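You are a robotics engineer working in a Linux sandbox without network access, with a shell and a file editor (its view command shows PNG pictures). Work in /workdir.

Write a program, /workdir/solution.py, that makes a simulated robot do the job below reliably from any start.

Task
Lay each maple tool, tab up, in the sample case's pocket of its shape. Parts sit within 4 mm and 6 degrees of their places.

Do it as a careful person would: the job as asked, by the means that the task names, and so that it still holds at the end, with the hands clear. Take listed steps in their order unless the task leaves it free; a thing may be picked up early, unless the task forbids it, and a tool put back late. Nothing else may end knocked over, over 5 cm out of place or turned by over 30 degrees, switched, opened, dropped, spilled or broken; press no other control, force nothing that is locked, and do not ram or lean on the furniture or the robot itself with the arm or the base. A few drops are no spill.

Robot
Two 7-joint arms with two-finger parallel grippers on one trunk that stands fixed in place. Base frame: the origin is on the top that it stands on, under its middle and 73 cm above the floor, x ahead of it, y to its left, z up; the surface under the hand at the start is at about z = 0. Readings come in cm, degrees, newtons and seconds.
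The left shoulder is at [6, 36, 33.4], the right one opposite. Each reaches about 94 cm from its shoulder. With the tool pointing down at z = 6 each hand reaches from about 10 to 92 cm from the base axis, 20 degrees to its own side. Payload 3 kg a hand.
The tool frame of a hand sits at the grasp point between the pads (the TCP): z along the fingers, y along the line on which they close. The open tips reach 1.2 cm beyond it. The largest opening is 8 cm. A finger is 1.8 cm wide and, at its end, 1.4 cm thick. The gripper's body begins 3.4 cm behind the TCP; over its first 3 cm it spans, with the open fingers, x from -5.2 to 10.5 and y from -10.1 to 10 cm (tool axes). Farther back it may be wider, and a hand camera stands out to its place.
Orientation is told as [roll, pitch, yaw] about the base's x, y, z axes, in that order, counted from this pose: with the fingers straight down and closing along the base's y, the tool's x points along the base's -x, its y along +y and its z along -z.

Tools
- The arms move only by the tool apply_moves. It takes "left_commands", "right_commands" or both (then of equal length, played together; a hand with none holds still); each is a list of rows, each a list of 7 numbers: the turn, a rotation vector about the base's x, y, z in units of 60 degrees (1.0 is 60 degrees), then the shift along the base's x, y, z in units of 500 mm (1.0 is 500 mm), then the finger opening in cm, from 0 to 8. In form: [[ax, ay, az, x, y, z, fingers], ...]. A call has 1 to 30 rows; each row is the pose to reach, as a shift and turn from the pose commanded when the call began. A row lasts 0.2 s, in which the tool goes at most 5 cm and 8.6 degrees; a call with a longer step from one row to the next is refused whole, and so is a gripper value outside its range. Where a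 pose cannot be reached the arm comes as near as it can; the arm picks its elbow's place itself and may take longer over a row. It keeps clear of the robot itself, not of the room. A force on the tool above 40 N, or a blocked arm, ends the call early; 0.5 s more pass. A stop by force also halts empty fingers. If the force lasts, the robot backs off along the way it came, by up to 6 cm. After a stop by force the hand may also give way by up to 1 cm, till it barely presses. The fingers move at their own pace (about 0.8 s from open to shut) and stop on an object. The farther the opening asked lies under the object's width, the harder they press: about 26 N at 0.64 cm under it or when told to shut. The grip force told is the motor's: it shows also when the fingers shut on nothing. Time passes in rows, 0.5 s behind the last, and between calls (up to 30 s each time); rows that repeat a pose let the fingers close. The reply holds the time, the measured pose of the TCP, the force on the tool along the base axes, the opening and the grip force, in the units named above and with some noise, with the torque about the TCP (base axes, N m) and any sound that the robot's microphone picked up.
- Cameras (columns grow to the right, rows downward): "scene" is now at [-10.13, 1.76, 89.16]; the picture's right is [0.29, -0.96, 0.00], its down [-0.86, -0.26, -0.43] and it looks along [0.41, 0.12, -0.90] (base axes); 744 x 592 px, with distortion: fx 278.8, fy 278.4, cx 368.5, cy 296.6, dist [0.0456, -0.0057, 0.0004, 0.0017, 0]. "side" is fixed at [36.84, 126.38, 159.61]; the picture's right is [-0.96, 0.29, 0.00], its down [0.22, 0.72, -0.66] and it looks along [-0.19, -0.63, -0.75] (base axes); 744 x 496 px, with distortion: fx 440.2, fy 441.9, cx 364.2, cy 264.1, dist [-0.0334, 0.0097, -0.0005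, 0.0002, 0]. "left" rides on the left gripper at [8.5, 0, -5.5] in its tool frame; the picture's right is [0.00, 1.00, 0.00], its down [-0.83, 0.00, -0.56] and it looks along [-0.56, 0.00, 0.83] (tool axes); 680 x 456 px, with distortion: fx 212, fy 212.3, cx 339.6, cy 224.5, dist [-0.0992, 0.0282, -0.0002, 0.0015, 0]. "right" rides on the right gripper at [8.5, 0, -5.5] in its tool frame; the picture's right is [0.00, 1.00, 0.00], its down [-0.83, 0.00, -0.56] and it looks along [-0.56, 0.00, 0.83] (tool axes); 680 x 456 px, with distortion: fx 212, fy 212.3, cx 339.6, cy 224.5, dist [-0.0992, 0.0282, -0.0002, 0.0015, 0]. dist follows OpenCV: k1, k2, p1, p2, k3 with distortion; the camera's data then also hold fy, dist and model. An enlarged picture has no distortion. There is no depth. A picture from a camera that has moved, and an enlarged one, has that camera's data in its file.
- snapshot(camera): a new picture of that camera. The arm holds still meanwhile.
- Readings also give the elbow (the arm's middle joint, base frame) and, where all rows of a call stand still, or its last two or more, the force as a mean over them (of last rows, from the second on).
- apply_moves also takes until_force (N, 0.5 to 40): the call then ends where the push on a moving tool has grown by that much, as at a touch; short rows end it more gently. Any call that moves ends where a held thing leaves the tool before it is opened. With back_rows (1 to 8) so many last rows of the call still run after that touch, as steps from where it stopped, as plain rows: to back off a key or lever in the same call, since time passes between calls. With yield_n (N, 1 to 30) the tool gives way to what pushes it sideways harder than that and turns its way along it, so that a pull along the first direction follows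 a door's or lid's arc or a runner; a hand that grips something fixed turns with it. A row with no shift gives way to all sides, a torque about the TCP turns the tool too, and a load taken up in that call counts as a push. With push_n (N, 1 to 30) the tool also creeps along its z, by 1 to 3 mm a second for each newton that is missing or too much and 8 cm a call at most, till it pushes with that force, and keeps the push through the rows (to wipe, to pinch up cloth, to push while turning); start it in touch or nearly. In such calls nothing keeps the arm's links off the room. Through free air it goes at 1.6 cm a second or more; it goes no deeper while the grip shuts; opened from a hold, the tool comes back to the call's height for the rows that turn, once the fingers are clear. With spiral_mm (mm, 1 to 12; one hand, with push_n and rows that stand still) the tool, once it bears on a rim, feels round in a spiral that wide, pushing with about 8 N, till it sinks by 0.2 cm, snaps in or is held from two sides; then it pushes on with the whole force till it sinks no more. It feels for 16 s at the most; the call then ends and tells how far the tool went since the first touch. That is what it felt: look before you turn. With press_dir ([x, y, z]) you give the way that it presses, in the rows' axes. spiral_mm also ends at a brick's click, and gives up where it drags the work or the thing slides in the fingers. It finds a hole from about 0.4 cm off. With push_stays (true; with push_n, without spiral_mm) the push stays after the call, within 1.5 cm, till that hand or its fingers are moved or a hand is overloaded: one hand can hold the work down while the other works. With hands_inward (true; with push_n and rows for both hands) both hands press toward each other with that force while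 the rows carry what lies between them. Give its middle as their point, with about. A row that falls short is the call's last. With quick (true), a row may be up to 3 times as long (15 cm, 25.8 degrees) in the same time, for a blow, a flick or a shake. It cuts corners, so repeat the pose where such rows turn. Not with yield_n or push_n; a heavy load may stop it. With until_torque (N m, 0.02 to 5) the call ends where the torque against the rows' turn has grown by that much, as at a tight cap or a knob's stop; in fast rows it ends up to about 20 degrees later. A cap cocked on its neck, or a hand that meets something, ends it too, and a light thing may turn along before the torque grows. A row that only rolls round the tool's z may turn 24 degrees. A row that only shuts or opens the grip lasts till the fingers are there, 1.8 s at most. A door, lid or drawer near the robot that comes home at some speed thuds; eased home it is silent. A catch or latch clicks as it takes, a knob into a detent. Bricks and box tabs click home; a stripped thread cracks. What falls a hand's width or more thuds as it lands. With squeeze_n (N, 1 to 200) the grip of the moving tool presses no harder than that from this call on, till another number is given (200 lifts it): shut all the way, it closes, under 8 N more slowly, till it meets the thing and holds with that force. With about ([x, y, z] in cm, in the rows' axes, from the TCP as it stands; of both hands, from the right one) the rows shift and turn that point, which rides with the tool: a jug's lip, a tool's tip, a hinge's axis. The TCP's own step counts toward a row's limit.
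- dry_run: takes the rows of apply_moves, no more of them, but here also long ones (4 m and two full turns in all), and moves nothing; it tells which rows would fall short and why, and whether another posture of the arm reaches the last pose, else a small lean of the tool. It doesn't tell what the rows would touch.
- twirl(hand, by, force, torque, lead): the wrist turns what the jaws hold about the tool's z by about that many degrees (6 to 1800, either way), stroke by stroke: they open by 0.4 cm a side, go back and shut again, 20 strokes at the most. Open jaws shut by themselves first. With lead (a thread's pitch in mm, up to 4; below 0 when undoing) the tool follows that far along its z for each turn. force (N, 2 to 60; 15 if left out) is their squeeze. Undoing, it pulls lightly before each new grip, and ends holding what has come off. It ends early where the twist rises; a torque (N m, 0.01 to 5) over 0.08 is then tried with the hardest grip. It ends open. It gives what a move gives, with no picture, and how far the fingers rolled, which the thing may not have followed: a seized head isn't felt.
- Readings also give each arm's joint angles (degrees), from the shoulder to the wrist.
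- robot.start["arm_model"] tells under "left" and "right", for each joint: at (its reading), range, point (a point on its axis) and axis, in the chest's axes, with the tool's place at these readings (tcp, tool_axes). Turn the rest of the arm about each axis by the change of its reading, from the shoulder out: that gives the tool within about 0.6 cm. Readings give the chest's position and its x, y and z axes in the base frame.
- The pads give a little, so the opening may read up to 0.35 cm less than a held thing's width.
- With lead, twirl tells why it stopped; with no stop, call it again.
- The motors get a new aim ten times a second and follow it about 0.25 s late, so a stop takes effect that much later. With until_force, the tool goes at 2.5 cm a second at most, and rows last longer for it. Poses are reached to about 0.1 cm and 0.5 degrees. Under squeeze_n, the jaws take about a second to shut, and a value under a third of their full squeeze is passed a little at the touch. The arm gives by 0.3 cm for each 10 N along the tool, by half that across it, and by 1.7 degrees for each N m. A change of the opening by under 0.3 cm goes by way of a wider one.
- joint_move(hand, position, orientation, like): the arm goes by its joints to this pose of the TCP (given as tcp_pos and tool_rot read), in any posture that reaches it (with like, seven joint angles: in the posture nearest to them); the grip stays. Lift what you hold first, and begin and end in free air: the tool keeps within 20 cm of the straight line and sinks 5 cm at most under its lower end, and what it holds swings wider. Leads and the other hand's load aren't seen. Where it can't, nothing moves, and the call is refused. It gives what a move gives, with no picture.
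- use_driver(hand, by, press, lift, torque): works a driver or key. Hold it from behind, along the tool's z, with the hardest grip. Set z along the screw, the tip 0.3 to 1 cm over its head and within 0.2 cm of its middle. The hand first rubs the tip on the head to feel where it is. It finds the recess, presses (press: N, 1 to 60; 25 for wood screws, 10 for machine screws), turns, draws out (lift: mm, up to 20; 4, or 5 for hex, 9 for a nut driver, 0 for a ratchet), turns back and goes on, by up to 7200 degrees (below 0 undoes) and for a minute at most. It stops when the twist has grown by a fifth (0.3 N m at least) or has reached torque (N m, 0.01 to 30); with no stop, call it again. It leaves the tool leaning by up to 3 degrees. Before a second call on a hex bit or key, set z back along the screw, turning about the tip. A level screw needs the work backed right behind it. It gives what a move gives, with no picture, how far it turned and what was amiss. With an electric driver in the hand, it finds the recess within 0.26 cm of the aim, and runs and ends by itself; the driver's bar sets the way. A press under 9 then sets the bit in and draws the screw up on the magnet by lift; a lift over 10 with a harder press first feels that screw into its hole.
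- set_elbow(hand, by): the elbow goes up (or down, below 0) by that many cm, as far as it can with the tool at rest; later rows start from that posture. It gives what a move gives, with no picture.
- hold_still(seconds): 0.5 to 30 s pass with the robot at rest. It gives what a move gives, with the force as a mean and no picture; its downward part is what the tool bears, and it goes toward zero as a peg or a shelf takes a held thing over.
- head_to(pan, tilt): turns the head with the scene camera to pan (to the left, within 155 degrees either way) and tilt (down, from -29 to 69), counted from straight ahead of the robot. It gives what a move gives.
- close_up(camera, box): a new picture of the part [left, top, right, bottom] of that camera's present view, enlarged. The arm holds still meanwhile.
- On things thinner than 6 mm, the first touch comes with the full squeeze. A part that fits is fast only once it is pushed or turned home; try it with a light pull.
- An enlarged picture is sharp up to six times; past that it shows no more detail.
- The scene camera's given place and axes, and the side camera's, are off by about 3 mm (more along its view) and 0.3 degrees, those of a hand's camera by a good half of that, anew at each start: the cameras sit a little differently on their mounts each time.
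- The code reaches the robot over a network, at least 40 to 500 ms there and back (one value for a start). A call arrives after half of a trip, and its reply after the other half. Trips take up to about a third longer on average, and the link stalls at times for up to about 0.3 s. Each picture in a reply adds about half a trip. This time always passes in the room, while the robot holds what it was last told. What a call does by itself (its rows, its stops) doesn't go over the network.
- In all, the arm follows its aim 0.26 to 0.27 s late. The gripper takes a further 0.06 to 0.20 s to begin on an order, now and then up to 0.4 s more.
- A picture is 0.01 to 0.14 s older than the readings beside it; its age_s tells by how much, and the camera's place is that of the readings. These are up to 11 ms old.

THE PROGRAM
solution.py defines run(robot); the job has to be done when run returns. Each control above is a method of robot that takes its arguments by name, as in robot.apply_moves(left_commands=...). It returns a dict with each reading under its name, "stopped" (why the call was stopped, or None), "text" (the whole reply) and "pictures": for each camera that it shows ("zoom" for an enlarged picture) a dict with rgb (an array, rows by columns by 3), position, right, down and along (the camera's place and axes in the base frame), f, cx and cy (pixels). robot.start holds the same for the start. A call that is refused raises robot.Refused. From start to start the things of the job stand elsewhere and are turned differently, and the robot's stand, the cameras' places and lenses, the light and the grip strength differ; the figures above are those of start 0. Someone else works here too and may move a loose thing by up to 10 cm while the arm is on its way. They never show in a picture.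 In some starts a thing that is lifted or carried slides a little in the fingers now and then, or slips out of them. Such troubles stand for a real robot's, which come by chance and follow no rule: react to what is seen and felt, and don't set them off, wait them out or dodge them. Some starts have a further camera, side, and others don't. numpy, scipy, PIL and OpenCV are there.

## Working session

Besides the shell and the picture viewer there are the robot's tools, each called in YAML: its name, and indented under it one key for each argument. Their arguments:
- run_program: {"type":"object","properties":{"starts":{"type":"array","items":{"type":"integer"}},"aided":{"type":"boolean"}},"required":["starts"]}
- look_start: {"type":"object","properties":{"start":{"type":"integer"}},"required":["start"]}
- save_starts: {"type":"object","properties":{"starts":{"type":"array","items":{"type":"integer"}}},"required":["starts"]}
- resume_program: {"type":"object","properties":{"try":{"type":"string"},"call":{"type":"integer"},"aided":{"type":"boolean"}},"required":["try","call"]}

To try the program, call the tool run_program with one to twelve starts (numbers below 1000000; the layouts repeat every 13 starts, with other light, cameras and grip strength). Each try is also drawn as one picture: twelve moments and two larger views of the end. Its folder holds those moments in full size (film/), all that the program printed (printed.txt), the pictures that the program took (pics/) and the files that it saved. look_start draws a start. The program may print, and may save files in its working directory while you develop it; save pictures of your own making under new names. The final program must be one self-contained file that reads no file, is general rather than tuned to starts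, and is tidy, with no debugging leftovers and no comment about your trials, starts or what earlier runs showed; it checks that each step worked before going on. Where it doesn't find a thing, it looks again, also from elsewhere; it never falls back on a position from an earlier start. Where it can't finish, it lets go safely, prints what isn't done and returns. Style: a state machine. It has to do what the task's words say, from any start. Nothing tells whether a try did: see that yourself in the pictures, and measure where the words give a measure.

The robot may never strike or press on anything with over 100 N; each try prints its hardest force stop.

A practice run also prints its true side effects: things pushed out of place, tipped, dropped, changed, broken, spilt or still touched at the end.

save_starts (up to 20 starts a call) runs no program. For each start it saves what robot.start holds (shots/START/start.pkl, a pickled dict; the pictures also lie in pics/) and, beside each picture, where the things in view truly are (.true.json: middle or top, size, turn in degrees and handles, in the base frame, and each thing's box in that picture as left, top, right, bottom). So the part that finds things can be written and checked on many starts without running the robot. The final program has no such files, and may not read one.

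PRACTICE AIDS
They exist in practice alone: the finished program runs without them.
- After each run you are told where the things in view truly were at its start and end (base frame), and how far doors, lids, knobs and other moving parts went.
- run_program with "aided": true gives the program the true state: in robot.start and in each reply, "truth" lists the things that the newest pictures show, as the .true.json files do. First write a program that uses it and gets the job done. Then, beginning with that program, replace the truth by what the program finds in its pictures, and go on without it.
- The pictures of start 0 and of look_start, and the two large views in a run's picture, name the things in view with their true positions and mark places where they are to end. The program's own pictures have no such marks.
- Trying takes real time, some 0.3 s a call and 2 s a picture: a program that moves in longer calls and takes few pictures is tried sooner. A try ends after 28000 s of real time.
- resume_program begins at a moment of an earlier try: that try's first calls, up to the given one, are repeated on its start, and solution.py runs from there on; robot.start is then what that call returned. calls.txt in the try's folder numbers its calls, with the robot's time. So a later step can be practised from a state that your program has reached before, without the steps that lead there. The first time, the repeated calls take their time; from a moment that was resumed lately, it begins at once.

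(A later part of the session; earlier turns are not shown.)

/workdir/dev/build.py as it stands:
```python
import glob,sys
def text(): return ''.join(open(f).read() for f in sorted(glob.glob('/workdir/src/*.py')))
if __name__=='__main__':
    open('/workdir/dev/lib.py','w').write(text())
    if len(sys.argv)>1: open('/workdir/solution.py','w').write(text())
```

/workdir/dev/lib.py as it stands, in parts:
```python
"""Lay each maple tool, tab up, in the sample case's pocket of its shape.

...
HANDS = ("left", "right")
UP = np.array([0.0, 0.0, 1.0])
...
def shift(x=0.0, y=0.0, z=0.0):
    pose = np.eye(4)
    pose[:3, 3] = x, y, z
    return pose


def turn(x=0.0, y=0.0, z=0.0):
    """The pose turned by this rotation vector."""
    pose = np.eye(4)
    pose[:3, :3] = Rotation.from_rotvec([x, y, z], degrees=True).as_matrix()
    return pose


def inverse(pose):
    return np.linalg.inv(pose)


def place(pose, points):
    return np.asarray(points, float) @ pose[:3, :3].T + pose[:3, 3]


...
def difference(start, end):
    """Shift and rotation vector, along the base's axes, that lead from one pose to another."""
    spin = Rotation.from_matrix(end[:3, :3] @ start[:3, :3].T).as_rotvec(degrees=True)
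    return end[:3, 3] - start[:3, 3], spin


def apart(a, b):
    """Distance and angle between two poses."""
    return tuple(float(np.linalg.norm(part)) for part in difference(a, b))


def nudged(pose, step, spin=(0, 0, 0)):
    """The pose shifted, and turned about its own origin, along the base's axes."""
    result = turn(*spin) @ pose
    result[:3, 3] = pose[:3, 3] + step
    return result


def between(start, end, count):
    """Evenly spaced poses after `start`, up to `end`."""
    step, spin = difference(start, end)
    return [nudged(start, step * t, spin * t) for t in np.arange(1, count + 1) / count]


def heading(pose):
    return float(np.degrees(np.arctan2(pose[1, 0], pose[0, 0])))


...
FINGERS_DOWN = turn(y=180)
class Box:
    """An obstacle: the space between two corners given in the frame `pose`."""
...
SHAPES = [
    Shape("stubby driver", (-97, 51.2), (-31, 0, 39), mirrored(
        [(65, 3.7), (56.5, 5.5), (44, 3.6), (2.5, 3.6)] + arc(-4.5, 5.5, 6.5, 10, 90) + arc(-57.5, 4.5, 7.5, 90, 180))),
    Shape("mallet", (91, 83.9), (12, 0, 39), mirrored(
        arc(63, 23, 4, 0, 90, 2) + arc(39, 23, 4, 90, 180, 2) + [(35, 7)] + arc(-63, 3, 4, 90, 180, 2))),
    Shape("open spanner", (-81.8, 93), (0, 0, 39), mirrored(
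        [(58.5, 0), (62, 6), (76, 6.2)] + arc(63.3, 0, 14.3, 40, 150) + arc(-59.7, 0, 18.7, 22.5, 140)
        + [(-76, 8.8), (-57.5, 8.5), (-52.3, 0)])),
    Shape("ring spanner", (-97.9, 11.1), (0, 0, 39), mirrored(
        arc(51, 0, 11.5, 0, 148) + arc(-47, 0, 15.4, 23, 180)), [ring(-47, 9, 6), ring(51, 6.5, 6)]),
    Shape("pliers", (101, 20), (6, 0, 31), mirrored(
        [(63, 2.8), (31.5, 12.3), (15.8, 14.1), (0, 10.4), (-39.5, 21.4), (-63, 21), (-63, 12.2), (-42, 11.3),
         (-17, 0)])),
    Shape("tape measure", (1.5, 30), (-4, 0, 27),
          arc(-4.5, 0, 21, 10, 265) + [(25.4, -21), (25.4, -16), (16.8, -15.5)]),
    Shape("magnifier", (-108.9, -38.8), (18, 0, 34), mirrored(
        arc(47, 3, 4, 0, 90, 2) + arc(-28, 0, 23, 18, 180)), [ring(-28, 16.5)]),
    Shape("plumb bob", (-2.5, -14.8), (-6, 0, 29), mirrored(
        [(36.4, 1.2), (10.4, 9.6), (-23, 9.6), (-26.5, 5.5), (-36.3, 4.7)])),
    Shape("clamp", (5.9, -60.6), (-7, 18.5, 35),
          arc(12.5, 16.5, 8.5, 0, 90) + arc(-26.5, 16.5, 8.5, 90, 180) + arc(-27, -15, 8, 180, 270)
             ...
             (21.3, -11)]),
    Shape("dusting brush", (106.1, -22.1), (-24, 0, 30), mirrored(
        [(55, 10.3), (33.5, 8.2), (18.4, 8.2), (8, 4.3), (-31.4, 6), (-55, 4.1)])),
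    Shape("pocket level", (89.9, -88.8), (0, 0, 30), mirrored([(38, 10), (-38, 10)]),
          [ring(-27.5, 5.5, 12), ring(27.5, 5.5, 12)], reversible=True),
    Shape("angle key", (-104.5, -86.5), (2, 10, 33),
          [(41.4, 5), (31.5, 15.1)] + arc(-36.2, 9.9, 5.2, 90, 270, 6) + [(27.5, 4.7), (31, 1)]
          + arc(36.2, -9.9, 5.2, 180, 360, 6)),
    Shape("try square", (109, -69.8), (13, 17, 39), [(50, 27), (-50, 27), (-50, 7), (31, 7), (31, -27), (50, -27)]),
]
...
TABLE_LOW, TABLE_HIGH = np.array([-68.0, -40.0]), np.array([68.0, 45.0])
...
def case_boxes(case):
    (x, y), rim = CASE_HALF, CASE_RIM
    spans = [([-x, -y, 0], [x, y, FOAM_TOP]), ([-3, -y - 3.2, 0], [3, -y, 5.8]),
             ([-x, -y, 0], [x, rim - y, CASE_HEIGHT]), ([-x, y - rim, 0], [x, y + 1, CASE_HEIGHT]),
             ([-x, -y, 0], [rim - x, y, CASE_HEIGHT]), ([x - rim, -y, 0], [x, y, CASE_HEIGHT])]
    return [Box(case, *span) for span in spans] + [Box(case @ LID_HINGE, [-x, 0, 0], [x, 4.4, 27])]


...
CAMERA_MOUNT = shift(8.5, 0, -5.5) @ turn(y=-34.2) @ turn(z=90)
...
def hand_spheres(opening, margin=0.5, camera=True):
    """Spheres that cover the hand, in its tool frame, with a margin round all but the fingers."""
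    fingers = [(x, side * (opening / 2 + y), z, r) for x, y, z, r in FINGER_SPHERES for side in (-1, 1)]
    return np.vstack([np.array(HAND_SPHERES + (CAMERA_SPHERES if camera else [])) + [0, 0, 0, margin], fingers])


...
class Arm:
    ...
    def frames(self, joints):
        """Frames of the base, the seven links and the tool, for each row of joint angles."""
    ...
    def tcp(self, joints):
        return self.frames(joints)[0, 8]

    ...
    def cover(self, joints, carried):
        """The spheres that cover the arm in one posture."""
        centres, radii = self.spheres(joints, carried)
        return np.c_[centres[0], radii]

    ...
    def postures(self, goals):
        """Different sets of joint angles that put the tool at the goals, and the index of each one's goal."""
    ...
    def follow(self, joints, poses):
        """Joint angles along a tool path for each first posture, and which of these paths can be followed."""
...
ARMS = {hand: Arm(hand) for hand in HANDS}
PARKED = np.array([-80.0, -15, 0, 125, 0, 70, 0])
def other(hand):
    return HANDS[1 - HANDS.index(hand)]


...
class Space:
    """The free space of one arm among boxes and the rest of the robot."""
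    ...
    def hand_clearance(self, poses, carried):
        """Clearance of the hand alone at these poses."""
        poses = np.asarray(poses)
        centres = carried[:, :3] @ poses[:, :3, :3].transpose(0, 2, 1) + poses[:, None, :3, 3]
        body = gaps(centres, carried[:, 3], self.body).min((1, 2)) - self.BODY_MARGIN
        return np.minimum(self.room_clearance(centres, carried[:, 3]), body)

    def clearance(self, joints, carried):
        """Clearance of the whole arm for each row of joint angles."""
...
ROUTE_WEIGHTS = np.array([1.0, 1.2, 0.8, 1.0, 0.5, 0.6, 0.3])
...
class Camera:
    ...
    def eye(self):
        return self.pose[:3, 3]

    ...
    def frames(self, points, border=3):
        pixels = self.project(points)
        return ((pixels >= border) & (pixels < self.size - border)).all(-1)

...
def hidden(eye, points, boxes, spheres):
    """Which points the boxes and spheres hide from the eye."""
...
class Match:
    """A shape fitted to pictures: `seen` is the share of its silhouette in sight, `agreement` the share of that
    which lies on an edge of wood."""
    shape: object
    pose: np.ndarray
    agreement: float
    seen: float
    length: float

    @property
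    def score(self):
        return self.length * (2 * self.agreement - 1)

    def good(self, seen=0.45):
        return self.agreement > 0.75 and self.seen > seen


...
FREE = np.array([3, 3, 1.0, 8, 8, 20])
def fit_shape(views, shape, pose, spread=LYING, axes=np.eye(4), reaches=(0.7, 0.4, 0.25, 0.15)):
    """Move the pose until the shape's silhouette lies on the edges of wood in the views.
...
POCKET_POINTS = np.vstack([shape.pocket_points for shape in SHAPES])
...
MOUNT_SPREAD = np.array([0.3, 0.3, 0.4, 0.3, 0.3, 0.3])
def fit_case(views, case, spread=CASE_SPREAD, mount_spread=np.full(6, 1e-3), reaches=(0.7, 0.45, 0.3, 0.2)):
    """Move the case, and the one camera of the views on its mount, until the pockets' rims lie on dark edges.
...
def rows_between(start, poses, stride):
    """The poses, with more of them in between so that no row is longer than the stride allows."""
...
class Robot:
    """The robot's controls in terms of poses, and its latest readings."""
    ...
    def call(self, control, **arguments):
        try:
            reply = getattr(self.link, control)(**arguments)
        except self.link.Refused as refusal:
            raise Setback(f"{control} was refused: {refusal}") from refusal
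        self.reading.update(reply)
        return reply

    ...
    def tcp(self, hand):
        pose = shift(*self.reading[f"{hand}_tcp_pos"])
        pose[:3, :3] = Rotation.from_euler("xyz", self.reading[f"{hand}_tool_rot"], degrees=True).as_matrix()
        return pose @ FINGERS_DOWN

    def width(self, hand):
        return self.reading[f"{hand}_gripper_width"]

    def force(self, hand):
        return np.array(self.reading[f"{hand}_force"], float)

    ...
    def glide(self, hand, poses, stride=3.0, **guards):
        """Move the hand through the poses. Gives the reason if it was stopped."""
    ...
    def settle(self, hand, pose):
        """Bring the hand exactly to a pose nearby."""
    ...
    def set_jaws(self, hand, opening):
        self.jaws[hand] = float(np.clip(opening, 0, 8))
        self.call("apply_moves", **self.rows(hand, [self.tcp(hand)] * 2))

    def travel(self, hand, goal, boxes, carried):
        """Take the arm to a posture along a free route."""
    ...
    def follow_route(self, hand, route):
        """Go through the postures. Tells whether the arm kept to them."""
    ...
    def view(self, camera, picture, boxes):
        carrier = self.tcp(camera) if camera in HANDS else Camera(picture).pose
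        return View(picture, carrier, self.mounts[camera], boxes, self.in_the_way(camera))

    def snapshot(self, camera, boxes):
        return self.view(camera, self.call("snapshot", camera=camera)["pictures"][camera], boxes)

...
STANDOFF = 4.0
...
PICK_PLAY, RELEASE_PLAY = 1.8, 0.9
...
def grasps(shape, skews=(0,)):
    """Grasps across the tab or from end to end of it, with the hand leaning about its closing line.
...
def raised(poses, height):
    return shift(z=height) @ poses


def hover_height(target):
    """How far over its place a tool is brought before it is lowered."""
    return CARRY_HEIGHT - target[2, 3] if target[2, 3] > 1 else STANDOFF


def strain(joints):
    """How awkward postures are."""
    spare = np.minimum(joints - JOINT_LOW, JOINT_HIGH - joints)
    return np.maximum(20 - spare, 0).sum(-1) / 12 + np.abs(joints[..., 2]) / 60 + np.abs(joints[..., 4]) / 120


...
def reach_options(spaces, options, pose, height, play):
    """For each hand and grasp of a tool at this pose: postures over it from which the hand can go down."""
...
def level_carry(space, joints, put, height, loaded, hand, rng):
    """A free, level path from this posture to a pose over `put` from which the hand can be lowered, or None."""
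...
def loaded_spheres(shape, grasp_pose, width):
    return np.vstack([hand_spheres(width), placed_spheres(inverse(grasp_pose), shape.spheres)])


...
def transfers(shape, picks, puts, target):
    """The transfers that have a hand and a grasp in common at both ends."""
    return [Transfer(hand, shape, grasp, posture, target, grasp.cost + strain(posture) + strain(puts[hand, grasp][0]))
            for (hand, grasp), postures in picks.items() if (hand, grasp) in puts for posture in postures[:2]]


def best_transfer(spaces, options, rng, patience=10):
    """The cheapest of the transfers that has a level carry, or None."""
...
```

```bash
cd /workdir; python3 - <<'EOF'
p='src/10_shapes.py';s=open(p).read()
for a,b in [("(-97, 51.2)","(-98.2, 50.9)"),("(91, 83.9)","(89.9, 83.7)"),("(-81.8, 93)","(-82.8, 92.8)"),("(-97.9, 11.1)","(-99.1, 10.9)"),("(101, 20)","(100, 19.8)"),("(1.5, 30)","(0.3, 30)"),("(-108.9, -38.8)","(-110.1, -39)"),("(-2.5, -14.8)","(-3.5, -15.1)"),("(5.9, -60.6)","(4.9, -60.9)"),("(106.1, -22.1)","(105, -22.2)"),("(89.9, -88.8)","(88.9, -89)"),("(-104.5, -86.5)","(-105.3, -86.8)"),("(109, -69.8)","(107.9, -70)"),("(18, 0, 34)","(16, 0, 33)")]:
    assert a in s,a
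    s=s.replace(a,b)
open(p,'w').write(s)
EOF
cat > src/45_look.py <<'EOF'


# ---------------------------------------------------------------- choosing where to look from

def viewpoints(robot, hand, boxes, targets, distances, slants, count=150):
    """Free postures, drawn at random, in which the hand's camera looks at one of the target points."""
    space, spheres, rng = robot.space(hand, boxes), hand_spheres(robot.jaws[hand]), robot.rng
    cameras = np.array([shift(*targets[rng.integers(len(targets))]) @ turn(z=rng.uniform(0, 360))
                        @ turn(y=rng.uniform(*slants)) @ shift(z=rng.uniform(*distances))
                        @ turn(x=180) @ turn(z=rng.uniform(0, 360)) @ turn(x=-20) for _ in range(count)])
    poses = cameras @ inverse(robot.mounts[hand])
    poses = poses[(space.hand_clearance(poses, spheres) > 2.5) & (poses[:, 2, 3] > 7)]
    joints, owners = space.arm.postures(poses)
    effort = np.linalg.norm((joints - robot.joints(hand)) * ROUTE_WEIGHTS, axis=1) / 60 + strain(joints)
    order = np.argsort(effort)
    order = order[space.clearance(joints[order], spheres) > 2] if len(order) else order
    order = order[np.sort(np.unique(owners[order], return_index=True)[1])]
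    return joints[order], effort[order]


def in_sight_from(robot, hand, joints, points, boxes):
    """Which points the hand's camera would see in this posture."""
    lens = robot.lens(hand, ARMS[hand].tcp(joints))
    spheres = ARMS[hand].cover(joints, hand_spheres(robot.jaws[hand], camera=False))
    seen = lens.frames(points, border=30)
    seen[seen] = ~hidden(lens.eye, points[seen], boxes, spheres)
    return seen
EOF
cd dev; python3 build.py; python3 - <<'EOF'
from lib import *
np.set_printoptions(precision=1,suppress=True)
for q in ([-80,-15,0,125,0,70,0],[-75,-10,0,110,0,75,0],[-80,-5,0,105,0,75,0],[-80,10,0,90,0,75,0],[-80,-20,0,120,0,80,0]):
    f=ARMS['right'].frames(np.array(q,float))[0];print(q,f[8,:3,3],f[8,:3,2],f[4,:3,3])
EOF
cat > ../solution.py <<'EOF'
import sys,pickle,time; sys.path.insert(0,'/workdir/dev')
from lib import *
np.set_printoptions(precision=2,suppress=True,linewidth=150)
S={s.name:s for s in SHAPES}
def tpose(t): return shift(*t['centre'][:2])@turn(z=t['yaw'])
def run(link):
    R=Robot(link);T={};out=[]
    def upd(r):
        for t in r.get('truth',[]): T[t['name']]=t
    upd(link.start)
    def snap(h,tag,boxes=(),**k):
        r=R.call('snapshot',camera=h);upd(r);v=R.view(h,r['pictures'][h],boxes)
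        out.append(dict(tag=tag,hand=h,pic=r['pictures'][h],carrier=v.carrier,mount=v.mount,spheres=v.spheres,truth=r.get('truth'),width=R.width(h) if h in HANDS else 0,**k))
        return v
    try: go(R,T,snap,link)
    finally: pickle.dump(out,open('out.pkl','wb'))
def d6(a,b):
    D=inverse(a)@b;return np.r_[D[:3,3],Rotation.from_matrix(D[:3,:3]).as_rotvec(degrees=True)]
def go(R,T,snap,link):
    case=tpose(T['sample case'])
    fixed=case_boxes(case)+[Box(case,[-300,TABLE_HIGH[1],0],[300,60,200]),Box(case,[12,19,0],[70,45,27])]
    for h in HANDS: R.travel(h,PARKED,fixed,hand_spheres(8))
    snap('scene','scene')
    for h in HANDS: snap(h,'park')
    for h in HANDS:
        vs=[]
        for i in range(4):
            J,E=viewpoints(R,h,fixed,[place(case,[0,-2,5.7])],(22,27),(10,40))
            P=place(case,POCKET_POINTS[::30]+0.2*UP)
            def novelty(j):
                c=R.lens(h,ARMS[h].tcp(j)).pose
                return min([apart(c,v.pose)[1]/30 for v in vs]+[2.5])+min([apart(c,v.pose)[0]/6 for v in vs]+[2.5])
            sc=[8*in_sight_from(R,h,j,P,fixed).mean()+novelty(j)-e for j,e in zip(J,E)]
            R.travel(h,J[np.argmax(sc)],fixed,hand_spheres(8));vs.append(snap(h,'case',fixed))
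        c,R.mounts[h],a=fit_case(vs,case,mount_spread=MOUNT_SPREAD,reaches=(0.9,0.7,.45,.3,.2,.2))
        print(h,d6(case,c),d6(CAMERA_MOUNT,R.mounts[h]),a,R.reading['t'])
        if h=='left':
            for p,az in (([0,20,12],0),([-10,19,12],0),([-18,18,18],0),([0,22,3],0),([0,22,25],0),([-12,24,2],0)):
                P=place(case,[p]);J,E=viewpoints(R,h,fixed,P,(14,28),(20,90),400)
                ok=[j for j in J if in_sight_from(R,h,j,P+[1.5,1,0],fixed).all()]
                if ok:
                    try: R.travel(h,ok[0],fixed,hand_spheres(8));snap(h,'lid')
                    except Setback as e: print(e)
        R.travel(h,PARKED,fixed,hand_spheres(8))
    poses={n:tpose(T['maple '+n]) for n in S if 'maple '+n in T}
    for sh in SHAPES:
        if sh.name not in poses: continue
        boxes=fixed+[b for n,p in poses.items() if n!=sh.name for b in S[n].boxes(p)]
        spaces={h:Space(h,boxes) for h in HANDS};p=poses[sh.name];G=grasps(sh)
        picks=reach_options(spaces,G,p,STANDOFF,PICK_PLAY);tg=case@sh.seats[0]
        tr=best_transfer(spaces,transfers(sh,picks,reach_options(spaces,G,tg,hover_height(tg),RELEASE_PLAY),tg),R.rng)
        if tr is None: print(sh.name,'no plan');continue
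        h,g=tr.hand,tr.grasp
        print('==',sh.name,h,round(g.cost,1),g.width,tr.posture,R.reading['t'])
        if np.abs(R.joints(other(h))-PARKED).max()>15: R.travel(other(h),PARKED,boxes+sh.boxes(p),hand_spheres(R.jaws[other(h)]))
        R.set_jaws(h,g.width+PICK_PLAY)
        R.travel(h,tr.posture,boxes+sh.boxes(p),hand_spheres(R.jaws[h]))
        v=snap(h,'pre',boxes,name=sh.name);m=fit_shape([v],sh,p);t=T['maple '+sh.name]
        print(' pre',d6(tpose(t),m.pose),round(m.agreement,2),round(m.seen,2),'moved',d6(p,tpose(t)))
        p=m.pose if m.good() else tpose(t)
        R.settle(h,raised(p@g.pose,STANDOFF-1.5))
        s=R.glide(h,[p@g.pose],stride=.5,until_force=6);print(' down',s,d6(p@g.pose,R.tcp(h)));R.settle(h,p@g.pose)
        R.set_jaws(h,0);print(' width',R.width(h),R.reading[h+'_finger_force'],R.force(h),d6(p@g.pose,R.tcp(h)))
        v=snap(h,'held0',boxes,name=sh.name,guess=p);m=fit_shape([v],sh,p);print(' held0',d6(p,m.pose),round(m.agreement,2),round(m.seen,2),T['maple '+sh.name])
        held=inverse(R.tcp(h))@m.pose
        s=R.glide(h,[raised(R.tcp(h),STANDOFF)],stride=1.5)
        if s: print(' lift',s)
        def inhand(tag):
            q=R.tcp(h)@held;v=snap(h,tag,boxes,name=sh.name,guess=q)
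            m1=fit_shape([v],sh,q);m=fit_shape([v],sh,q,FREE);t=T['maple '+sh.name]
            print(' ',tag,'lying',d6(q,m1.pose),round(m1.agreement,2),'free',d6(q,m.pose),round(m.agreement,2),round(m.seen,2),'guess',place(q,[0,0,1.75]),round(heading(q),1),t['centre'],t['yaw'],t['tilt'],R.width(h))
            return v,m1,m
        inhand('held1')
        put=tg@inverse(held);hh=hover_height(tg)
        path=level_carry(R.space(h,boxes),R.joints(h),put,hh,loaded_spheres(sh,inverse(held),g.width),hand_spheres(g.width+RELEASE_PLAY),R.rng)
        if path is None:
            print(' no carry');R.glide(h,[raised(R.tcp(h),-STANDOFF)],stride=.5,until_force=6);R.set_jaws(h,g.width+1);R.glide(h,[raised(R.tcp(h),STANDOFF)]);continue
        rows=rows_between(R.tcp(h),path,3)
        d=link.dry_run(**R.rows(h,path[::2]));print(' dry',[k for k in d if k not in R.reading],d['text'][:200].replace('\n','|'))
        s=R.glide(h,path);print(' carry',s,len(rows),d6(path[-1],R.tcp(h)))
        if s: 
            snap(h,'lost',name=sh.name);snap('scene','lost');print(R.reading['text'][:300],T['maple '+sh.name]);poses.pop(sh.name);R.glide(h,[raised(R.tcp(h),5)]);continue
        R.settle(h,raised(put,2.0))
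        v,m1,m=inhand('hover')
        c,_,a=fit_case([v],case);print('  case',d6(case,c),round(a,2))
        s=R.glide(h,[raised(put,-.5)],stride=.3,until_force=5)
        print(' seat',s,d6(tg,R.tcp(h)@held),R.force(h),R.reading[h+'_ft_torque'])
        R.set_jaws(h,g.width+RELEASE_PLAY)
        R.glide(h,[raised(R.tcp(h),4)],stride=1.5)
        v=snap(h,'after',boxes,name=sh.name,guess=tg);m=fit_shape([v],sh,tg,FREE);print(' after',d6(tg,m.pose),round(m.agreement,2),round(m.seen,2),T['maple '+sh.name],tg[:2,3])
        poses[sh.name]=tg
EOF
```

```text
[-80, -15, 0, 125, 0, 70, 0] [ 14.2 -82.8  40. ] [-0.  0. -1.] [  6.  -35.8  66.1]
[-75, -10, 0, 110, 0, 75, 0] [ 19.6 -86.7  47.6] [ 0.  -0.1 -1. ] [  6.7 -38.5  66. ]
[-80, -5, 0, 105, 0, 75, 0] [ 15.6 -90.4  47.2] [ 0.  -0.1 -1. ] [  6.9 -41.4  65.6]
[-80, 10, 0, 90, 0, 75, 0] [ 17.  -98.5  44.7] [ 0.  -0.1 -1. ] [  8.4 -49.4  63.1]
[-80, -20, 0, 120, 0, 80, 0] [ 13.8 -80.3  46.7] [-0. -0. -1.] [  5.5 -33.   65.9]
```

run_program:
  starts: [9]
  aided: true

```text
start 9: the program crashed; ended at 174 s after 103 calls; force stops 0; side effects: none; picture: runs/008_start9/film.png
truly, at the start (base frame, cm): maple open spanner middle [22.9, -30.0, 1.8], turned -82.0 degrees; maple mallet middle [11.8, 23.6, 1.8], turned 2.0 degrees; maple stubby driver middle [29.1, -29.0, 1.8], turned 93.0 degrees; maple tape measure middle [28.3, 43.0, 1.8], turned -143.0 degrees; maple pliers middle [35.6, -28.3, 1.8], turned 84.0 degrees; maple ring spanner middle [61.7, 24.8, 1.8], turned 125.0 degrees; maple plumb bob middle [56.9, 36.8, 1.8], turned -15.0 degrees; maple dusting brush middle [9.4, -21.3, 1.8], turned -50.0 degrees; maple magnifier middle [40.3, -40.6, 1.8], turned -160.0 degrees; maple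 clamp middle [52.1, 49.4, 1.8], turned 137.0 degrees; maple try square middle [38.5, 32.5, 1.8], turned -49.0 degrees; maple angle key middle [50.0, -19.5, 1.8], turned 70.0 degrees; maple pocket level middle [56.1, 7.7, 1.8], turned -46.0 degrees; sample case lid middle [51.9, 0.0, 18.5], turned to 102.0 degrees (shut 0.0, open 102.0); sample case middle [32.5, 0.0, 3.2], turned -90.0 degrees; sample case latch middle [17.9, 0.0, 3.7], turned to 125.0 degrees (shut 0.0, open 125.0)
truly, at the end (base frame, cm): maple open spanner middle [22.9, -30.0, 1.8], turned -82.0 degrees; maple mallet middle [11.8, 23.6, 1.8], turned 2.0 degrees; maple stubby driver middle [31.2, -37.3, 1.8], turned 97.0 degrees; maple tape measure middle [28.3, 43.0, 1.8], turned -143.0 degrees; maple pliers middle [35.6, -28.3, 1.8], turned 84.0 degrees; maple ring spanner middle [61.7, 24.8, 1.8], turned 125.0 degrees; maple plumb bob middle [56.9, 36.8, 1.8], turned -15.0 degrees; maple dusting brush middle [9.4, -21.3, 1.8], turned -50.0 degrees; maple magnifier middle [40.3, -40.6, 1.8], turned -160.0 degrees; maple clamp middle [52.1, 49.4, 1.8], turned 137.0 degrees; maple try square middle [38.5, 32.5, 1.8], turned -49.0 degrees; maple angle key middle [50.0, -19.5, 1.8], turned 70.0 degrees; maple pocket level middle [56.1, 7.7, 1.8], turned -46.0 degrees; sample case middle [32.5, 0.0, 3.2], turned -90.0 degrees; sample case latch middle [17.9, 0.0, 3.7], turned to 125.0 degrees (shut 0.0, open 125.0); sample case lid middle [51.9, 0.0, 18.5], turned to 102.0 degrees (shut 0.0, open 102.0)
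truly, parts that move: sample case lid turns from 0 (shut) to 102 (open) degrees: 102 at the start, 102 to 102 on the way, 102 at the end; sample case latch turns from 0 (shut) to 125 (open) degrees: 125 at the start, 125 to 125 on the way, 125 at the end
left [ 0.02 -0.01  0.04 -0.    0.   -0.29] [-0.1   0.2  -0.02  0.22 -0.11  0.25] 0.9939358083123798 36.0
right [ 0.01  0.01  0.02 -0.   -0.   -0.07] [-0.   -0.01 -0.09 -0.09 -0.14  0.06] 0.995168374816984 105.5
== stubby driver left 3.0 3.9 [ 56.34  51.41  18.86  82.8  -19.55  49.03 -95.53] 112.8
 pre [ 7.37  0.82 -0.   -0.    0.   -1.26] 0.17 1.0 moved [-8.1  -1.78  0.    0.    0.    4.  ]
 down None [-0.09 -0.23  0.06 -0.2   0.1   0.2 ]
 width 3.98 23.3 [0.2 0.1 0.4] [-0.12 -0.21 -0.   -0.1   0.1   0.2 ]
 held0 [-0.34  0.05 -0.   -0.    0.   -0.5 ] 0.85 0.85 {'name': 'maple stubby driver', 'centre': [31.3, -37.3, 1.8], 'size': [13.0, 2.4, 3.5], 'yaw': 97.0, 'tilt': 0, 'foot_top_z': [0.0, 3.5]}
  held1 lying [ 0.08  0.06  0.   -0.    0.    0.41] 0.89 free [0.33 0.06 0.06 3.91 3.67 3.42] 0.89 0.89 guess [ 31.35 -37.29   3.4 ] 96.5 [31.4, -37.2, 3.4] 97.0 0 3.98
 no carry
== mallet right 3.8 3.9 [ 82.94  30.25   0.48 122.86   4.29  17.05 -12.66] 148.4
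Traceback (most recent call last):
  File "solution.py", line 15, in run
    try: go(R,T,snap,link)
         ~~^^^^^^^^^^^^^^^
  File "solution.py", line 57, in go
    R.travel(h,tr.posture,boxes+sh.boxes(p),hand_spheres(R.jaws[h]))
    ~~~~~~~~^^^^^^^^^^^^^^^^^^^^^^^^^^^^^^^^^^^^^^^^^^^^^^^^^^^^^^^^
  File "/workdir/dev/lib.py", line 826, in travel
    raise Setback(f"the {hand} arm found no way to {arm.tcp(goal)[:3, 3].round()}")
lib.Setback: the right arm found no way to [13. 24.  7.]
```

```bash
cd /workdir/runs/008_start9; tail -42 calls.txt | cut -c1-260; ls pics | tail -30 | tr '\n' ' '
```

```text
58 100.0 s snapshot
59 102.4 s joint_move
60 104.2 s joint_move
61 105.5 s joint_move
62 105.7 s snapshot
63 107.5 s joint_move
64 108.9 s joint_move
65 111.0 s joint_move
66 112.8 s joint_move
67 115.8 s apply_moves
68 118.4 s joint_move
69 120.9 s joint_move
70 123.0 s joint_move
71 124.9 s joint_move
72 126.8 s joint_move
73 127.0 s snapshot
74 130.0 s apply_moves
75 132.0 s apply_moves
76 133.0 s apply_moves
77 134.9 s apply_moves
78 136.9 s apply_moves
79 139.0 s apply_moves
80 140.1 s apply_moves
81 141.7 s apply_moves
82 141.9 s snapshot
83 143.2 s apply_moves
84 143.5 s snapshot
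85 145.8 s apply_moves
86 147.2 s apply_moves
87 148.4 s apply_moves
88 150.4 s joint_move
89 152.0 s joint_move
90 153.6 s joint_move
91 155.2 s joint_move
92 157.2 s joint_move
93 160.0 s joint_move
94 162.7 s joint_move
95 164.1 s apply_moves
96 166.4 s joint_move
97 168.5 s joint_move
98 171.1 s joint_move
99 172.6 s joint_move
023_left.json 023_left.png 026_left.json 026_left.png 035_left.json 035_left.png 037_left.json 037_left.png 040_left.json 040_left.png 042_left.json 042_left.png 050_left.json 050_left.png 055_left.json 055_left.png 064_right.json 064_right.png 068_right.json 068_right.png 073_right.json 073_right.png 078_right.json 078_right.png 091_left.json 091_left.png 102_left.json 102_left.png 104_left.json 104_left.png 
```

View /workdir/runs/008_start9/film.png

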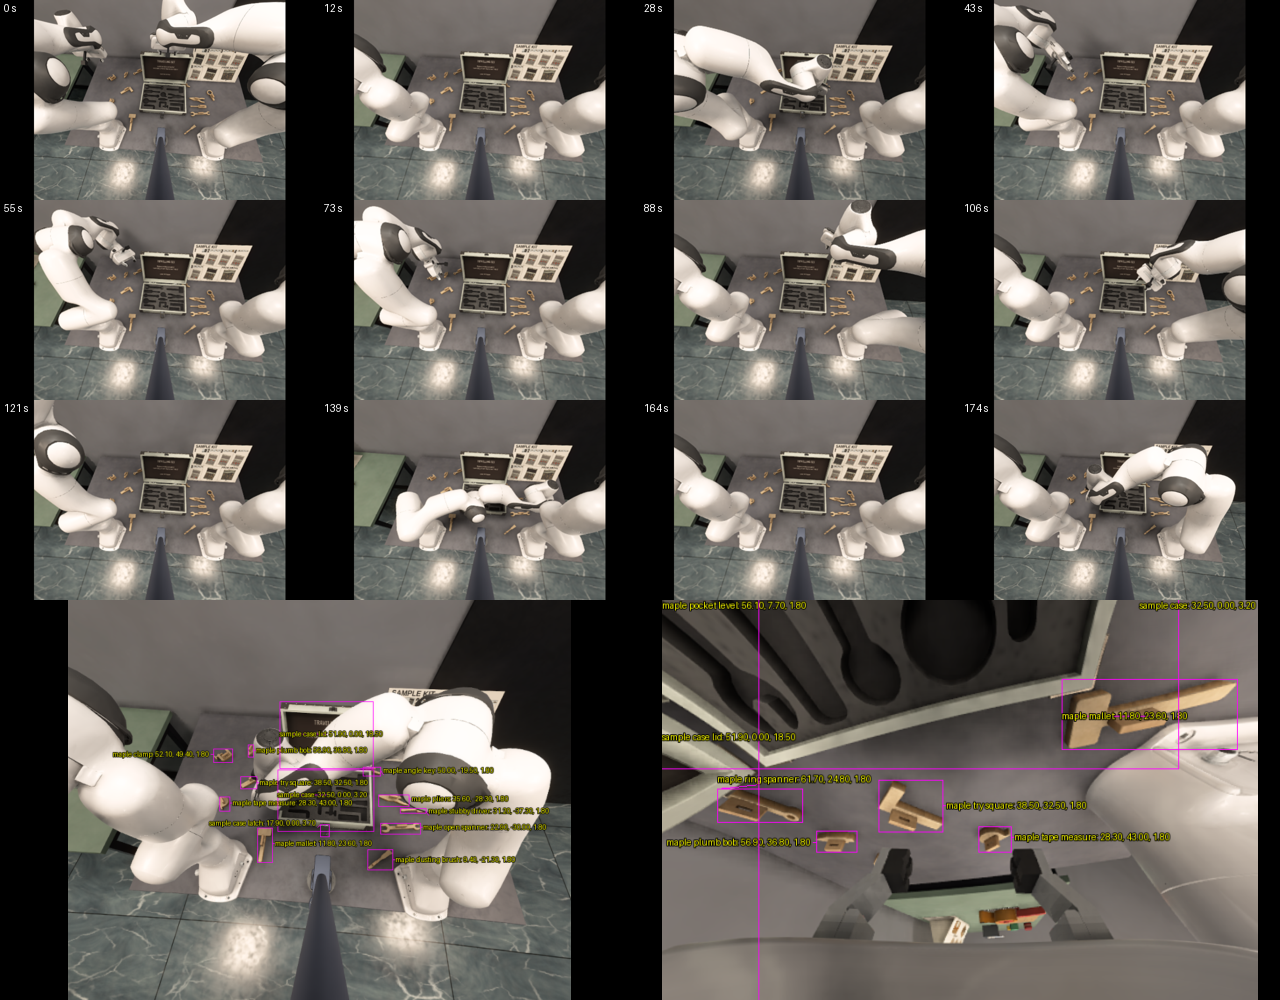

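```bash
cd /workdir/dev; cat > spy.py <<'EOF'
import pickle,numpy as np,time
class Spy:
    """dev wrapper: logs calls, keeps pictures and truth"""
    def __init__(s,link):
        s._l=link;s.Refused=link.Refused;s.start=link.start;s.f=open('log.txt','w');s.T={};s.n=0;s.pics=[];s._u(link.start)
    def _u(s,r):
        for t in r.get('truth',[]): s.T[t['name']]=t
    def note(s,*a): print('   #',*a,file=s.f,flush=True)
    def __getattr__(s,name):
        fn=getattr(s._l,name)
        def call(**k):
            h=k.get('hand') or k.get('camera') or ('left' if 'left_commands' in k else 'right')
            a={}
            for x,v in k.items():
                if x.endswith('commands'): a['rows']=len(v);a['last']=(np.array(v[-1])*[60,60,60,50,50,50,1]).round(2).tolist()
                elif x not in('hand','camera'): a[x]=np.round(v,1).tolist()
            try: r=fn(**k)
            except s.Refused as e:
                print('REFUSED',name,h,a,e,file=s.f,flush=True);raise
            if name=='dry_run': print('dry',h,a,r['text'][:300].replace('\n','|'),file=s.f,flush=True);return r
            s.n+=1;s._u(r)
            o=[r.get(h+x) for x in('_tcp_pos','_tool_rot','_joint angles','_gripper_width','_force')] if h in('left','right') else []
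            extra=[l for l in r['text'].split('\n') if l and not l.startswith(('left_','right_','t:','chest','head pan'))] if name not in('snapshot','close_up') else ''
            print(s.n,r.get('t'),name,h,a,'->',*o,r.get('stopped') or '',extra or '',file=s.f,flush=True)
            return r
        return call
EOF
cat > ../solution.py <<'EOF'
import sys,pickle,time; sys.path.insert(0,'/workdir/dev')
from lib import *
from spy import Spy
np.set_printoptions(precision=2,suppress=True,linewidth=150)
def tpose(t): return shift(*t['centre'][:2])@turn(z=t['yaw'])
def run(link):
    link=Spy(link);R=Robot(link);T=link.T;out=[];rng=R.rng
    case=tpose(T['sample case'])
    fixed=case_boxes(case)+[Box(case,[-300,TABLE_HIGH[1],0],[300,60,200]),Box(case,[12,19,0],[70,45,27]),Box(np.eye(4),[-20,-90,0],[80,90,3.5])]
    for h in HANDS: R.travel(h,PARKED,fixed,hand_spheres(8))
    h='right';R.set_jaws(h,3);HS=hand_spheres(3,0)
    for p,rot in (([35,-30,12],(0,0,0)),([30,10,20],(0,-20,0))):
        J,_=ARMS[h].postures((shift(*p)@turn(*rot)@FINGERS_DOWN)[None]);j=J[strain(J).argmin()]
        R.travel(h,j,fixed,hand_spheres(3))
        goal=ARMS[h].tcp(j)
        for d in ([0,0,0],[.2,0,0],[.2,0,0],[.2,.2,0],[.2,.2,0],[.2,.2,-2],[.2,.2,-2],[.2,.3,-2],[.2,.3,-2]):
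            R.glide(h,[nudged(goal,np.array(d))]);link.note(*difference(nudged(goal,np.array(d)),R.tcp(h)))
        R.call('hold_still',seconds=2)
        for i in range(70):
            kind=i%3 if p[1]>0 else 1+i%2
            c=[np.array([6,36.]),np.array([6,-36.]),np.array([2,0.])][kind]
            for _ in range(200):
                a=np.radians(rng.uniform(-110,110));d=np.array([np.cos(a),np.sin(a),0]);z=rng.uniform(3,10)
                lean=rng.uniform(-30,50)
                P=lambda r:shift(*(np.r_[c,z]+r*d))@turn(z=yaw)@FINGERS_DOWN@turn(y=lean)
                yaw=rng.uniform(0,360)
                rs=np.arange(26,4,-1.)
                poses=between(R.tcp(h),P(rs[0]),8)+[P(r) for r in rs[1:]]
                dense=rows_between(R.tcp(h),poses[:8],3)
                tr,g=ARMS[h].follow(R.joints(h),dense)
                sp=Space(h,[],R.joints('left'))
                if not g[0] or sp.clearance(tr[0],HS).min()<0.5: continue
                t2,_=ARMS[h].follow(tr[0,-1],poses[8:]);cl=sp.clearance(t2[0],HS)
                k=np.argmax(cl<-1)
                if k>0 and ARMS[h].follow(tr[0,-1],poses[8:8+k])[1][0]: break
            else: continue
            r=link.dry_run(**R.rows(h,poses));out.append(dict(kind=kind,poses=poses,q=t2[0],text=r['text'],r={k:v for k,v in r.items() if k!='pictures'},cl=cl,left=R.joints('left')))
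    pickle.dump(out,open('out.pkl','wb'))
EOF
```

```text
(no output)
```

run_program:
  starts: [9]
  aided: true

```text
start 9: the program crashed; ended at 23 s after 15 calls; force stops 0; side effects: none; picture: runs/009_start9/film.png
truly, at the start (base frame, cm): maple open spanner middle [22.9, -30.0, 1.8], turned -82.0 degrees; maple mallet middle [11.8, 23.6, 1.8], turned 2.0 degrees; maple stubby driver middle [29.1, -29.0, 1.8], turned 93.0 degrees; maple tape measure middle [28.3, 43.0, 1.8], turned -143.0 degrees; maple pliers middle [35.6, -28.3, 1.8], turned 84.0 degrees; maple ring spanner middle [61.7, 24.8, 1.8], turned 125.0 degrees; maple plumb bob middle [56.9, 36.8, 1.8], turned -15.0 degrees; maple dusting brush middle [9.4, -21.3, 1.8], turned -50.0 degrees; maple magnifier middle [40.3, -40.6, 1.8], turned -160.0 degrees; maple clamp middle [52.1, 49.4, 1.8], turned 137.0 degrees; maple try square middle [38.5, 32.5, 1.8], turned -49.0 degrees; maple angle key middle [50.0, -19.5, 1.8], turned 70.0 degrees; maple pocket level middle [56.1, 7.7, 1.8], turned -46.0 degrees; sample case lid middle [51.9, 0.0, 18.5], turned to 102.0 degrees (shut 0.0, open 102.0); sample case middle [32.5, 0.0, 3.2], turned -90.0 degrees; sample case latch middle [17.9, 0.0, 3.7], turned to 125.0 degrees (shut 0.0, open 125.0)
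truly, at the end (base frame, cm): maple open spanner middle [22.9, -30.0, 1.8], turned -82.0 degrees; maple mallet middle [11.8, 23.6, 1.8], turned 2.0 degrees; maple stubby driver middle [29.1, -29.0, 1.8], turned 93.0 degrees; maple tape measure middle [28.3, 43.0, 1.8], turned -143.0 degrees; maple pliers middle [35.6, -28.3, 1.8], turned 84.0 degrees; maple ring spanner middle [61.7, 24.8, 1.8], turned 125.0 degrees; maple plumb bob middle [56.9, 36.8, 1.8], turned -15.0 degrees; maple dusting brush middle [9.4, -21.3, 1.8], turned -50.0 degrees; maple magnifier middle [40.3, -40.6, 1.8], turned -160.0 degrees; maple clamp middle [52.1, 49.4, 1.8], turned 137.0 degrees; maple try square middle [38.5, 32.5, 1.8], turned -49.0 degrees; maple angle key middle [50.0, -19.5, 1.8], turned 70.0 degrees; maple pocket level middle [56.1, 7.7, 1.8], turned -46.0 degrees; leaflet middle [65.0, -42.1, 13.3], turned -90.0 degrees; sample case lid middle [51.9, 0.0, 18.5], turned to 102.0 degrees (shut 0.0, open 102.0)
truly, parts that move: sample case lid turns from 0 (shut) to 102 (open) degrees: 102 at the start, 102 to 102 on the way, 102 at the end; sample case latch turns from 0 (shut) to 125 (open) degrees: 125 at the start, 125 to 125 on the way, 125 at the end
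Traceback (most recent call last):
  File "solution.py", line 14, in run
    R.travel(h,j,fixed,hand_spheres(3))
    ~~~~~~~~^^^^^^^^^^^^^^^^^^^^^^^^^^^
  File "/workdir/dev/lib.py", line 826, in travel
    raise Setback(f"the {hand} arm found no way to {arm.tcp(goal)[:3, 3].round()}")
lib.Setback: the right arm found no way to [ 35. -30.  12.]
```

```bash
cd /workdir/runs/009_start9; cut -c1-420 log.txt
```

```text
1 1.8 joint_move left {'position': [35.8, 70.0, 34.4], 'orientation': [-0.0, -0.0, 40.0], 'like': [-48.8, -16.9, -0.0, 135.2, 0.0, 61.8, -8.8]} -> [35.72, 70.09, 34.43] [0.0, 0.0, 39.9] [-48.7, -16.9, -0.2, 135.2, 0.0, 61.7, -8.9] 7.98 [-0.8, 0.0, -0.3]  
2 4.3 joint_move left {'position': [14.2, 82.8, 40.0], 'orientation': [0.0, 0.0, 80.0], 'like': [-80.0, -15.0, 0.0, 125.0, 0.0, 70.0, 0.0]} -> [14.37, 82.73, 40.02] [0.0, 0.0, 79.9] [-77.0, -15.1, -2.6, 125.0, -0.8, 70.1, 0.6] 7.98 [0.5, -0.2, 0.2]  
3 5.4 joint_move right {'position': [48.5, -0.6, 36.5], 'orientation': [-0.0, -0.0, -0.0], 'like': [34.7, -0.3, 5.1, 114.0, -0.0, 66.3, 39.8]} -> [48.51, -0.57, 36.46] [0.0, 0.0, 0.0] [34.7, -0.3, 5.1, 114.0, 0.0, 66.3, 39.8] 8.01 [-0.4, -0.7, -0.6]  
4 7.5 joint_move right {'position': [58.8, -36.0, 37.9], 'orientation': [-0.2, -0.2, -26.6], 'like': [-3.5, -5.2, 3.4, 117.6, -0.0, 67.5, 26.6]} -> [58.86, -36.11, 37.94] [-0.3, -0.3, -26.4] [-3.2, -5.2, 3.1, 117.6, -0.1, 67.5, 26.3] 8.01 [1.0, -0.4, -0.4]  
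5 10.3 joint_move right {'position': [44.6, -68.2, 39.2], 'orientation': [-0.2, -0.3, -53.2], 'like': [-41.6, -10.1, 1.7, 121.2, -0.0, 68.7, 13.3]} -> [44.64, -68.18, 39.2] [-0.4, -0.4, -53.2] [-39.7, -10.1, 0.1, 121.2, -0.5, 68.6, 13.8] 8.01 [0.5, 0.0, 0.5]  
6 12.5 joint_move right {'position': [14.5, -82.9, 40.2], 'orientation': [-0.0, -0.4, -79.8], 'like': [-79.7, -15.0, 0.0, 124.8, -0.0, 69.9, 0.1]} -> [14.49, -82.82, 40.21] [0.1, -0.3, -80.0] [-78.1, -15.1, -1.5, 124.8, -0.3, 70.0, 0.5] 8.01 [0.1, 0.2, -0.3]  
7 14.2 joint_move right {'position': [14.2, -82.8, 40.0], 'orientation': [-0.0, 0.0, -80.0], 'like': [-80.0, -15.0, 0.0, 125.0, 0.0, 70.0, 0.0]} -> [14.24, -82.73, 39.95] [0.0, -0.3, -79.9] [-78.2, -15.2, -1.7, 125.3, -0.5, 69.7, 0.2] 8.01 [-0.5, -0.1, -0.3]  
8 16.2 apply_moves right {'rows': 2, 'last': [0.0, 0.0, 0.0, 0.0, 0.0, 0.0, 3.0]} -> [14.26, -82.79, 39.97] [0.1, 0.1, -79.9] [-78.1, -14.9, -1.8, 124.9, -0.4, 70.1, 0.2] 2.99 [0.2, -0.4, -0.9]  ["right joints allow a turn about the tool's z of: [120.0, -250.0]"]
9 18.5 joint_move right {'position': [28.5, -74.2, 32.4], 'orientation': [-8.2, -2.6, -60.3], 'like': [-29.4, -20.5, -25.8, 139.9, -20.2, 58.6, 17.2]} -> [28.51, -74.16, 32.37] [-8.4, -2.7, -60.5] [-30.3, -20.3, -24.9, 139.9, -20.1, 58.5, 17.4] 2.99 [0.3, 0.6, 0.2]  
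10 20.8 joint_move right {'position': [39.7, -56.0, 22.0], 'orientation': [-8.2, -3.6, -32.9], 'like': [19.3, -26.0, -49.7, 155.0, -40.0, 47.1, 34.3]} -> [39.72, -55.96, 22.02] [-8.2, -3.7, -33.2] [16.5, -24.8, -47.0, 155.3, -38.2, 45.9, 33.2] 2.99 [0.8, 0.8, -0.1]  
REFUSED joint_move right {'position': [35.0, -30.0, 12.0], 'orientation': [-0.0, -0.0, -0.0], 'like': [68.0, -31.6, -73.7, 170.0, -59.8, 35.5, 51.3]} it found no way there; nothing moved
11 22.6 joint_move right {'position': [40.2, -43.2, 16.7], 'orientation': [-5.2, -2.6, -17.2], 'like': [42.2, -28.2, -60.4, 162.6, -49.0, 40.7, 42.3]} -> [40.22, -43.19, 16.72] [-5.1, -2.7, -17.4] [39.3, -26.3, -57.2, 163.1, -46.3, 39.0, 40.6] 2.99 [0.1, -0.6, -0.1]  
REFUSED joint_move right {'position': [35.0, -30.0, 12.0], 'orientation': [-0.0, -0.0, -0.0], 'like': [68.0, -31.6, -73.7, 170.0, -59.8, 35.5, 51.3]} it found no way there; nothing moved
REFUSED joint_move right {'position': [35.0, -30.0, 12.0], 'orientation': [-0.0, -0.0, -0.0], 'like': [68.0, -31.6, -73.7, 170.0, -59.8, 35.5, 51.3]} it found no way there; nothing moved
REFUSED joint_move right {'position': [35.0, -30.0, 12.0], 'orientation': [-0.0, -0.0, -0.0], 'like': [68.0, -31.6, -73.7, 170.0, -59.8, 35.5, 51.3]} it found no way there; nothing moved
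```

```bash
cd /workdir; python3 - <<'EOF'
s=open('solution.py').read()
s=s.replace("""    for p,rot in (([35,-30,12],(0,0,0)),([30,10,20],(0,-20,0))):
""","""    def jm(q):
        link.note('cl',R.space(h,[]).clearance(np.array(q,float),HS))
        return R.follow_route(h,[R.joints(h),np.array(q,float)])
    for j4 in (150,160,164,166,168,170,172): jm([-60,-20,0,j4,0,40,0])
    for j4 in (164,166,168,170,172): jm([-60,-10,0,j4,0,20,0])
    jm([-60,-20,0,150,0,40,0])
    for j6 in (10,0,-10,-20,-28): jm([-60,-20,0,150,0,j6,0])
    jm([-60,-20,0,150,0,40,0])
    for j7 in (100,110,114,117,-190,-200,-204,-207): jm([-60,-20,0,150,0,40,j7])
    jm([-60,-20,0,150,0,40,0])
    for p,rot in (([42,-30,12],(0,0,0)),([30,10,20],(0,-20,0))):
""")
open('solution.py','w').write(s)
EOF
```

```text
(no output)
```

run_program:
  starts: [9]
  aided: true

```text
start 9: the program ran to its end; ended at 322 s after 149 calls; force stops 0; side effects: none; picture: runs/010_start9/film.png
truly, at the start (base frame, cm): maple open spanner middle [22.9, -30.0, 1.8], turned -82.0 degrees; maple mallet middle [11.8, 23.6, 1.8], turned 2.0 degrees; maple stubby driver middle [29.1, -29.0, 1.8], turned 93.0 degrees; maple tape measure middle [28.3, 43.0, 1.8], turned -143.0 degrees; maple pliers middle [35.6, -28.3, 1.8], turned 84.0 degrees; maple ring spanner middle [61.7, 24.8, 1.8], turned 125.0 degrees; maple plumb bob middle [56.9, 36.8, 1.8], turned -15.0 degrees; maple dusting brush middle [9.4, -21.3, 1.8], turned -50.0 degrees; maple magnifier middle [40.3, -40.6, 1.8], turned -160.0 degrees; maple clamp middle [52.1, 49.4, 1.8], turned 137.0 degrees; maple try square middle [38.5, 32.5, 1.8], turned -49.0 degrees; maple angle key middle [50.0, -19.5, 1.8], turned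 70.0 degrees; maple pocket level middle [56.1, 7.7, 1.8], turned -46.0 degrees; sample case lid middle [51.9, 0.0, 18.5], turned to 102.0 degrees (shut 0.0, open 102.0); sample case middle [32.5, 0.0, 3.2], turned -90.0 degrees; sample case latch middle [17.9, 0.0, 3.7], turned to 125.0 degrees (shut 0.0, open 125.0)
truly, at the end (base frame, cm): maple open spanner middle [22.9, -30.0, 1.8], turned -82.0 degrees; maple mallet middle [11.8, 23.6, 1.8], turned 2.0 degrees; maple stubby driver middle [29.1, -29.0, 1.8], turned 93.0 degrees; maple tape measure middle [28.3, 43.0, 1.8], turned -143.0 degrees; maple pliers middle [35.6, -28.3, 1.8], turned 84.0 degrees; maple ring spanner middle [61.7, 24.8, 1.8], turned 125.0 degrees; maple plumb bob middle [56.9, 36.8, 1.8], turned -15.0 degrees; maple dusting brush middle [9.4, -21.3, 1.8], turned -50.0 degrees; maple magnifier middle [40.3, -40.6, 1.8], turned -160.0 degrees; maple clamp middle [52.1, 49.4, 1.8], turned 137.0 degrees; maple try square middle [38.5, 32.5, 1.8], turned -49.0 degrees; maple pocket level middle [56.1, 7.7, 1.8], turned -46.0 degrees; sample case middle [32.5, 0.0, 3.2], turned -90.0 degrees; sample case latch middle [17.9, 0.0, 3.7], turned to 125.0 degrees (shut 0.0, open 125.0); sample case lid middle [51.9, 0.0, 18.5], turned to 102.0 degrees (shut 0.0, open 102.0)
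truly, parts that move: sample case lid turns from 0 (shut) to 102 (open) degrees: 102 at the start, 102 to 102 on the way, 102 at the end; sample case latch turns from 0 (shut) to 125 (open) degrees: 125 at the start, 125 to 125 on the way, 125 at the end
```

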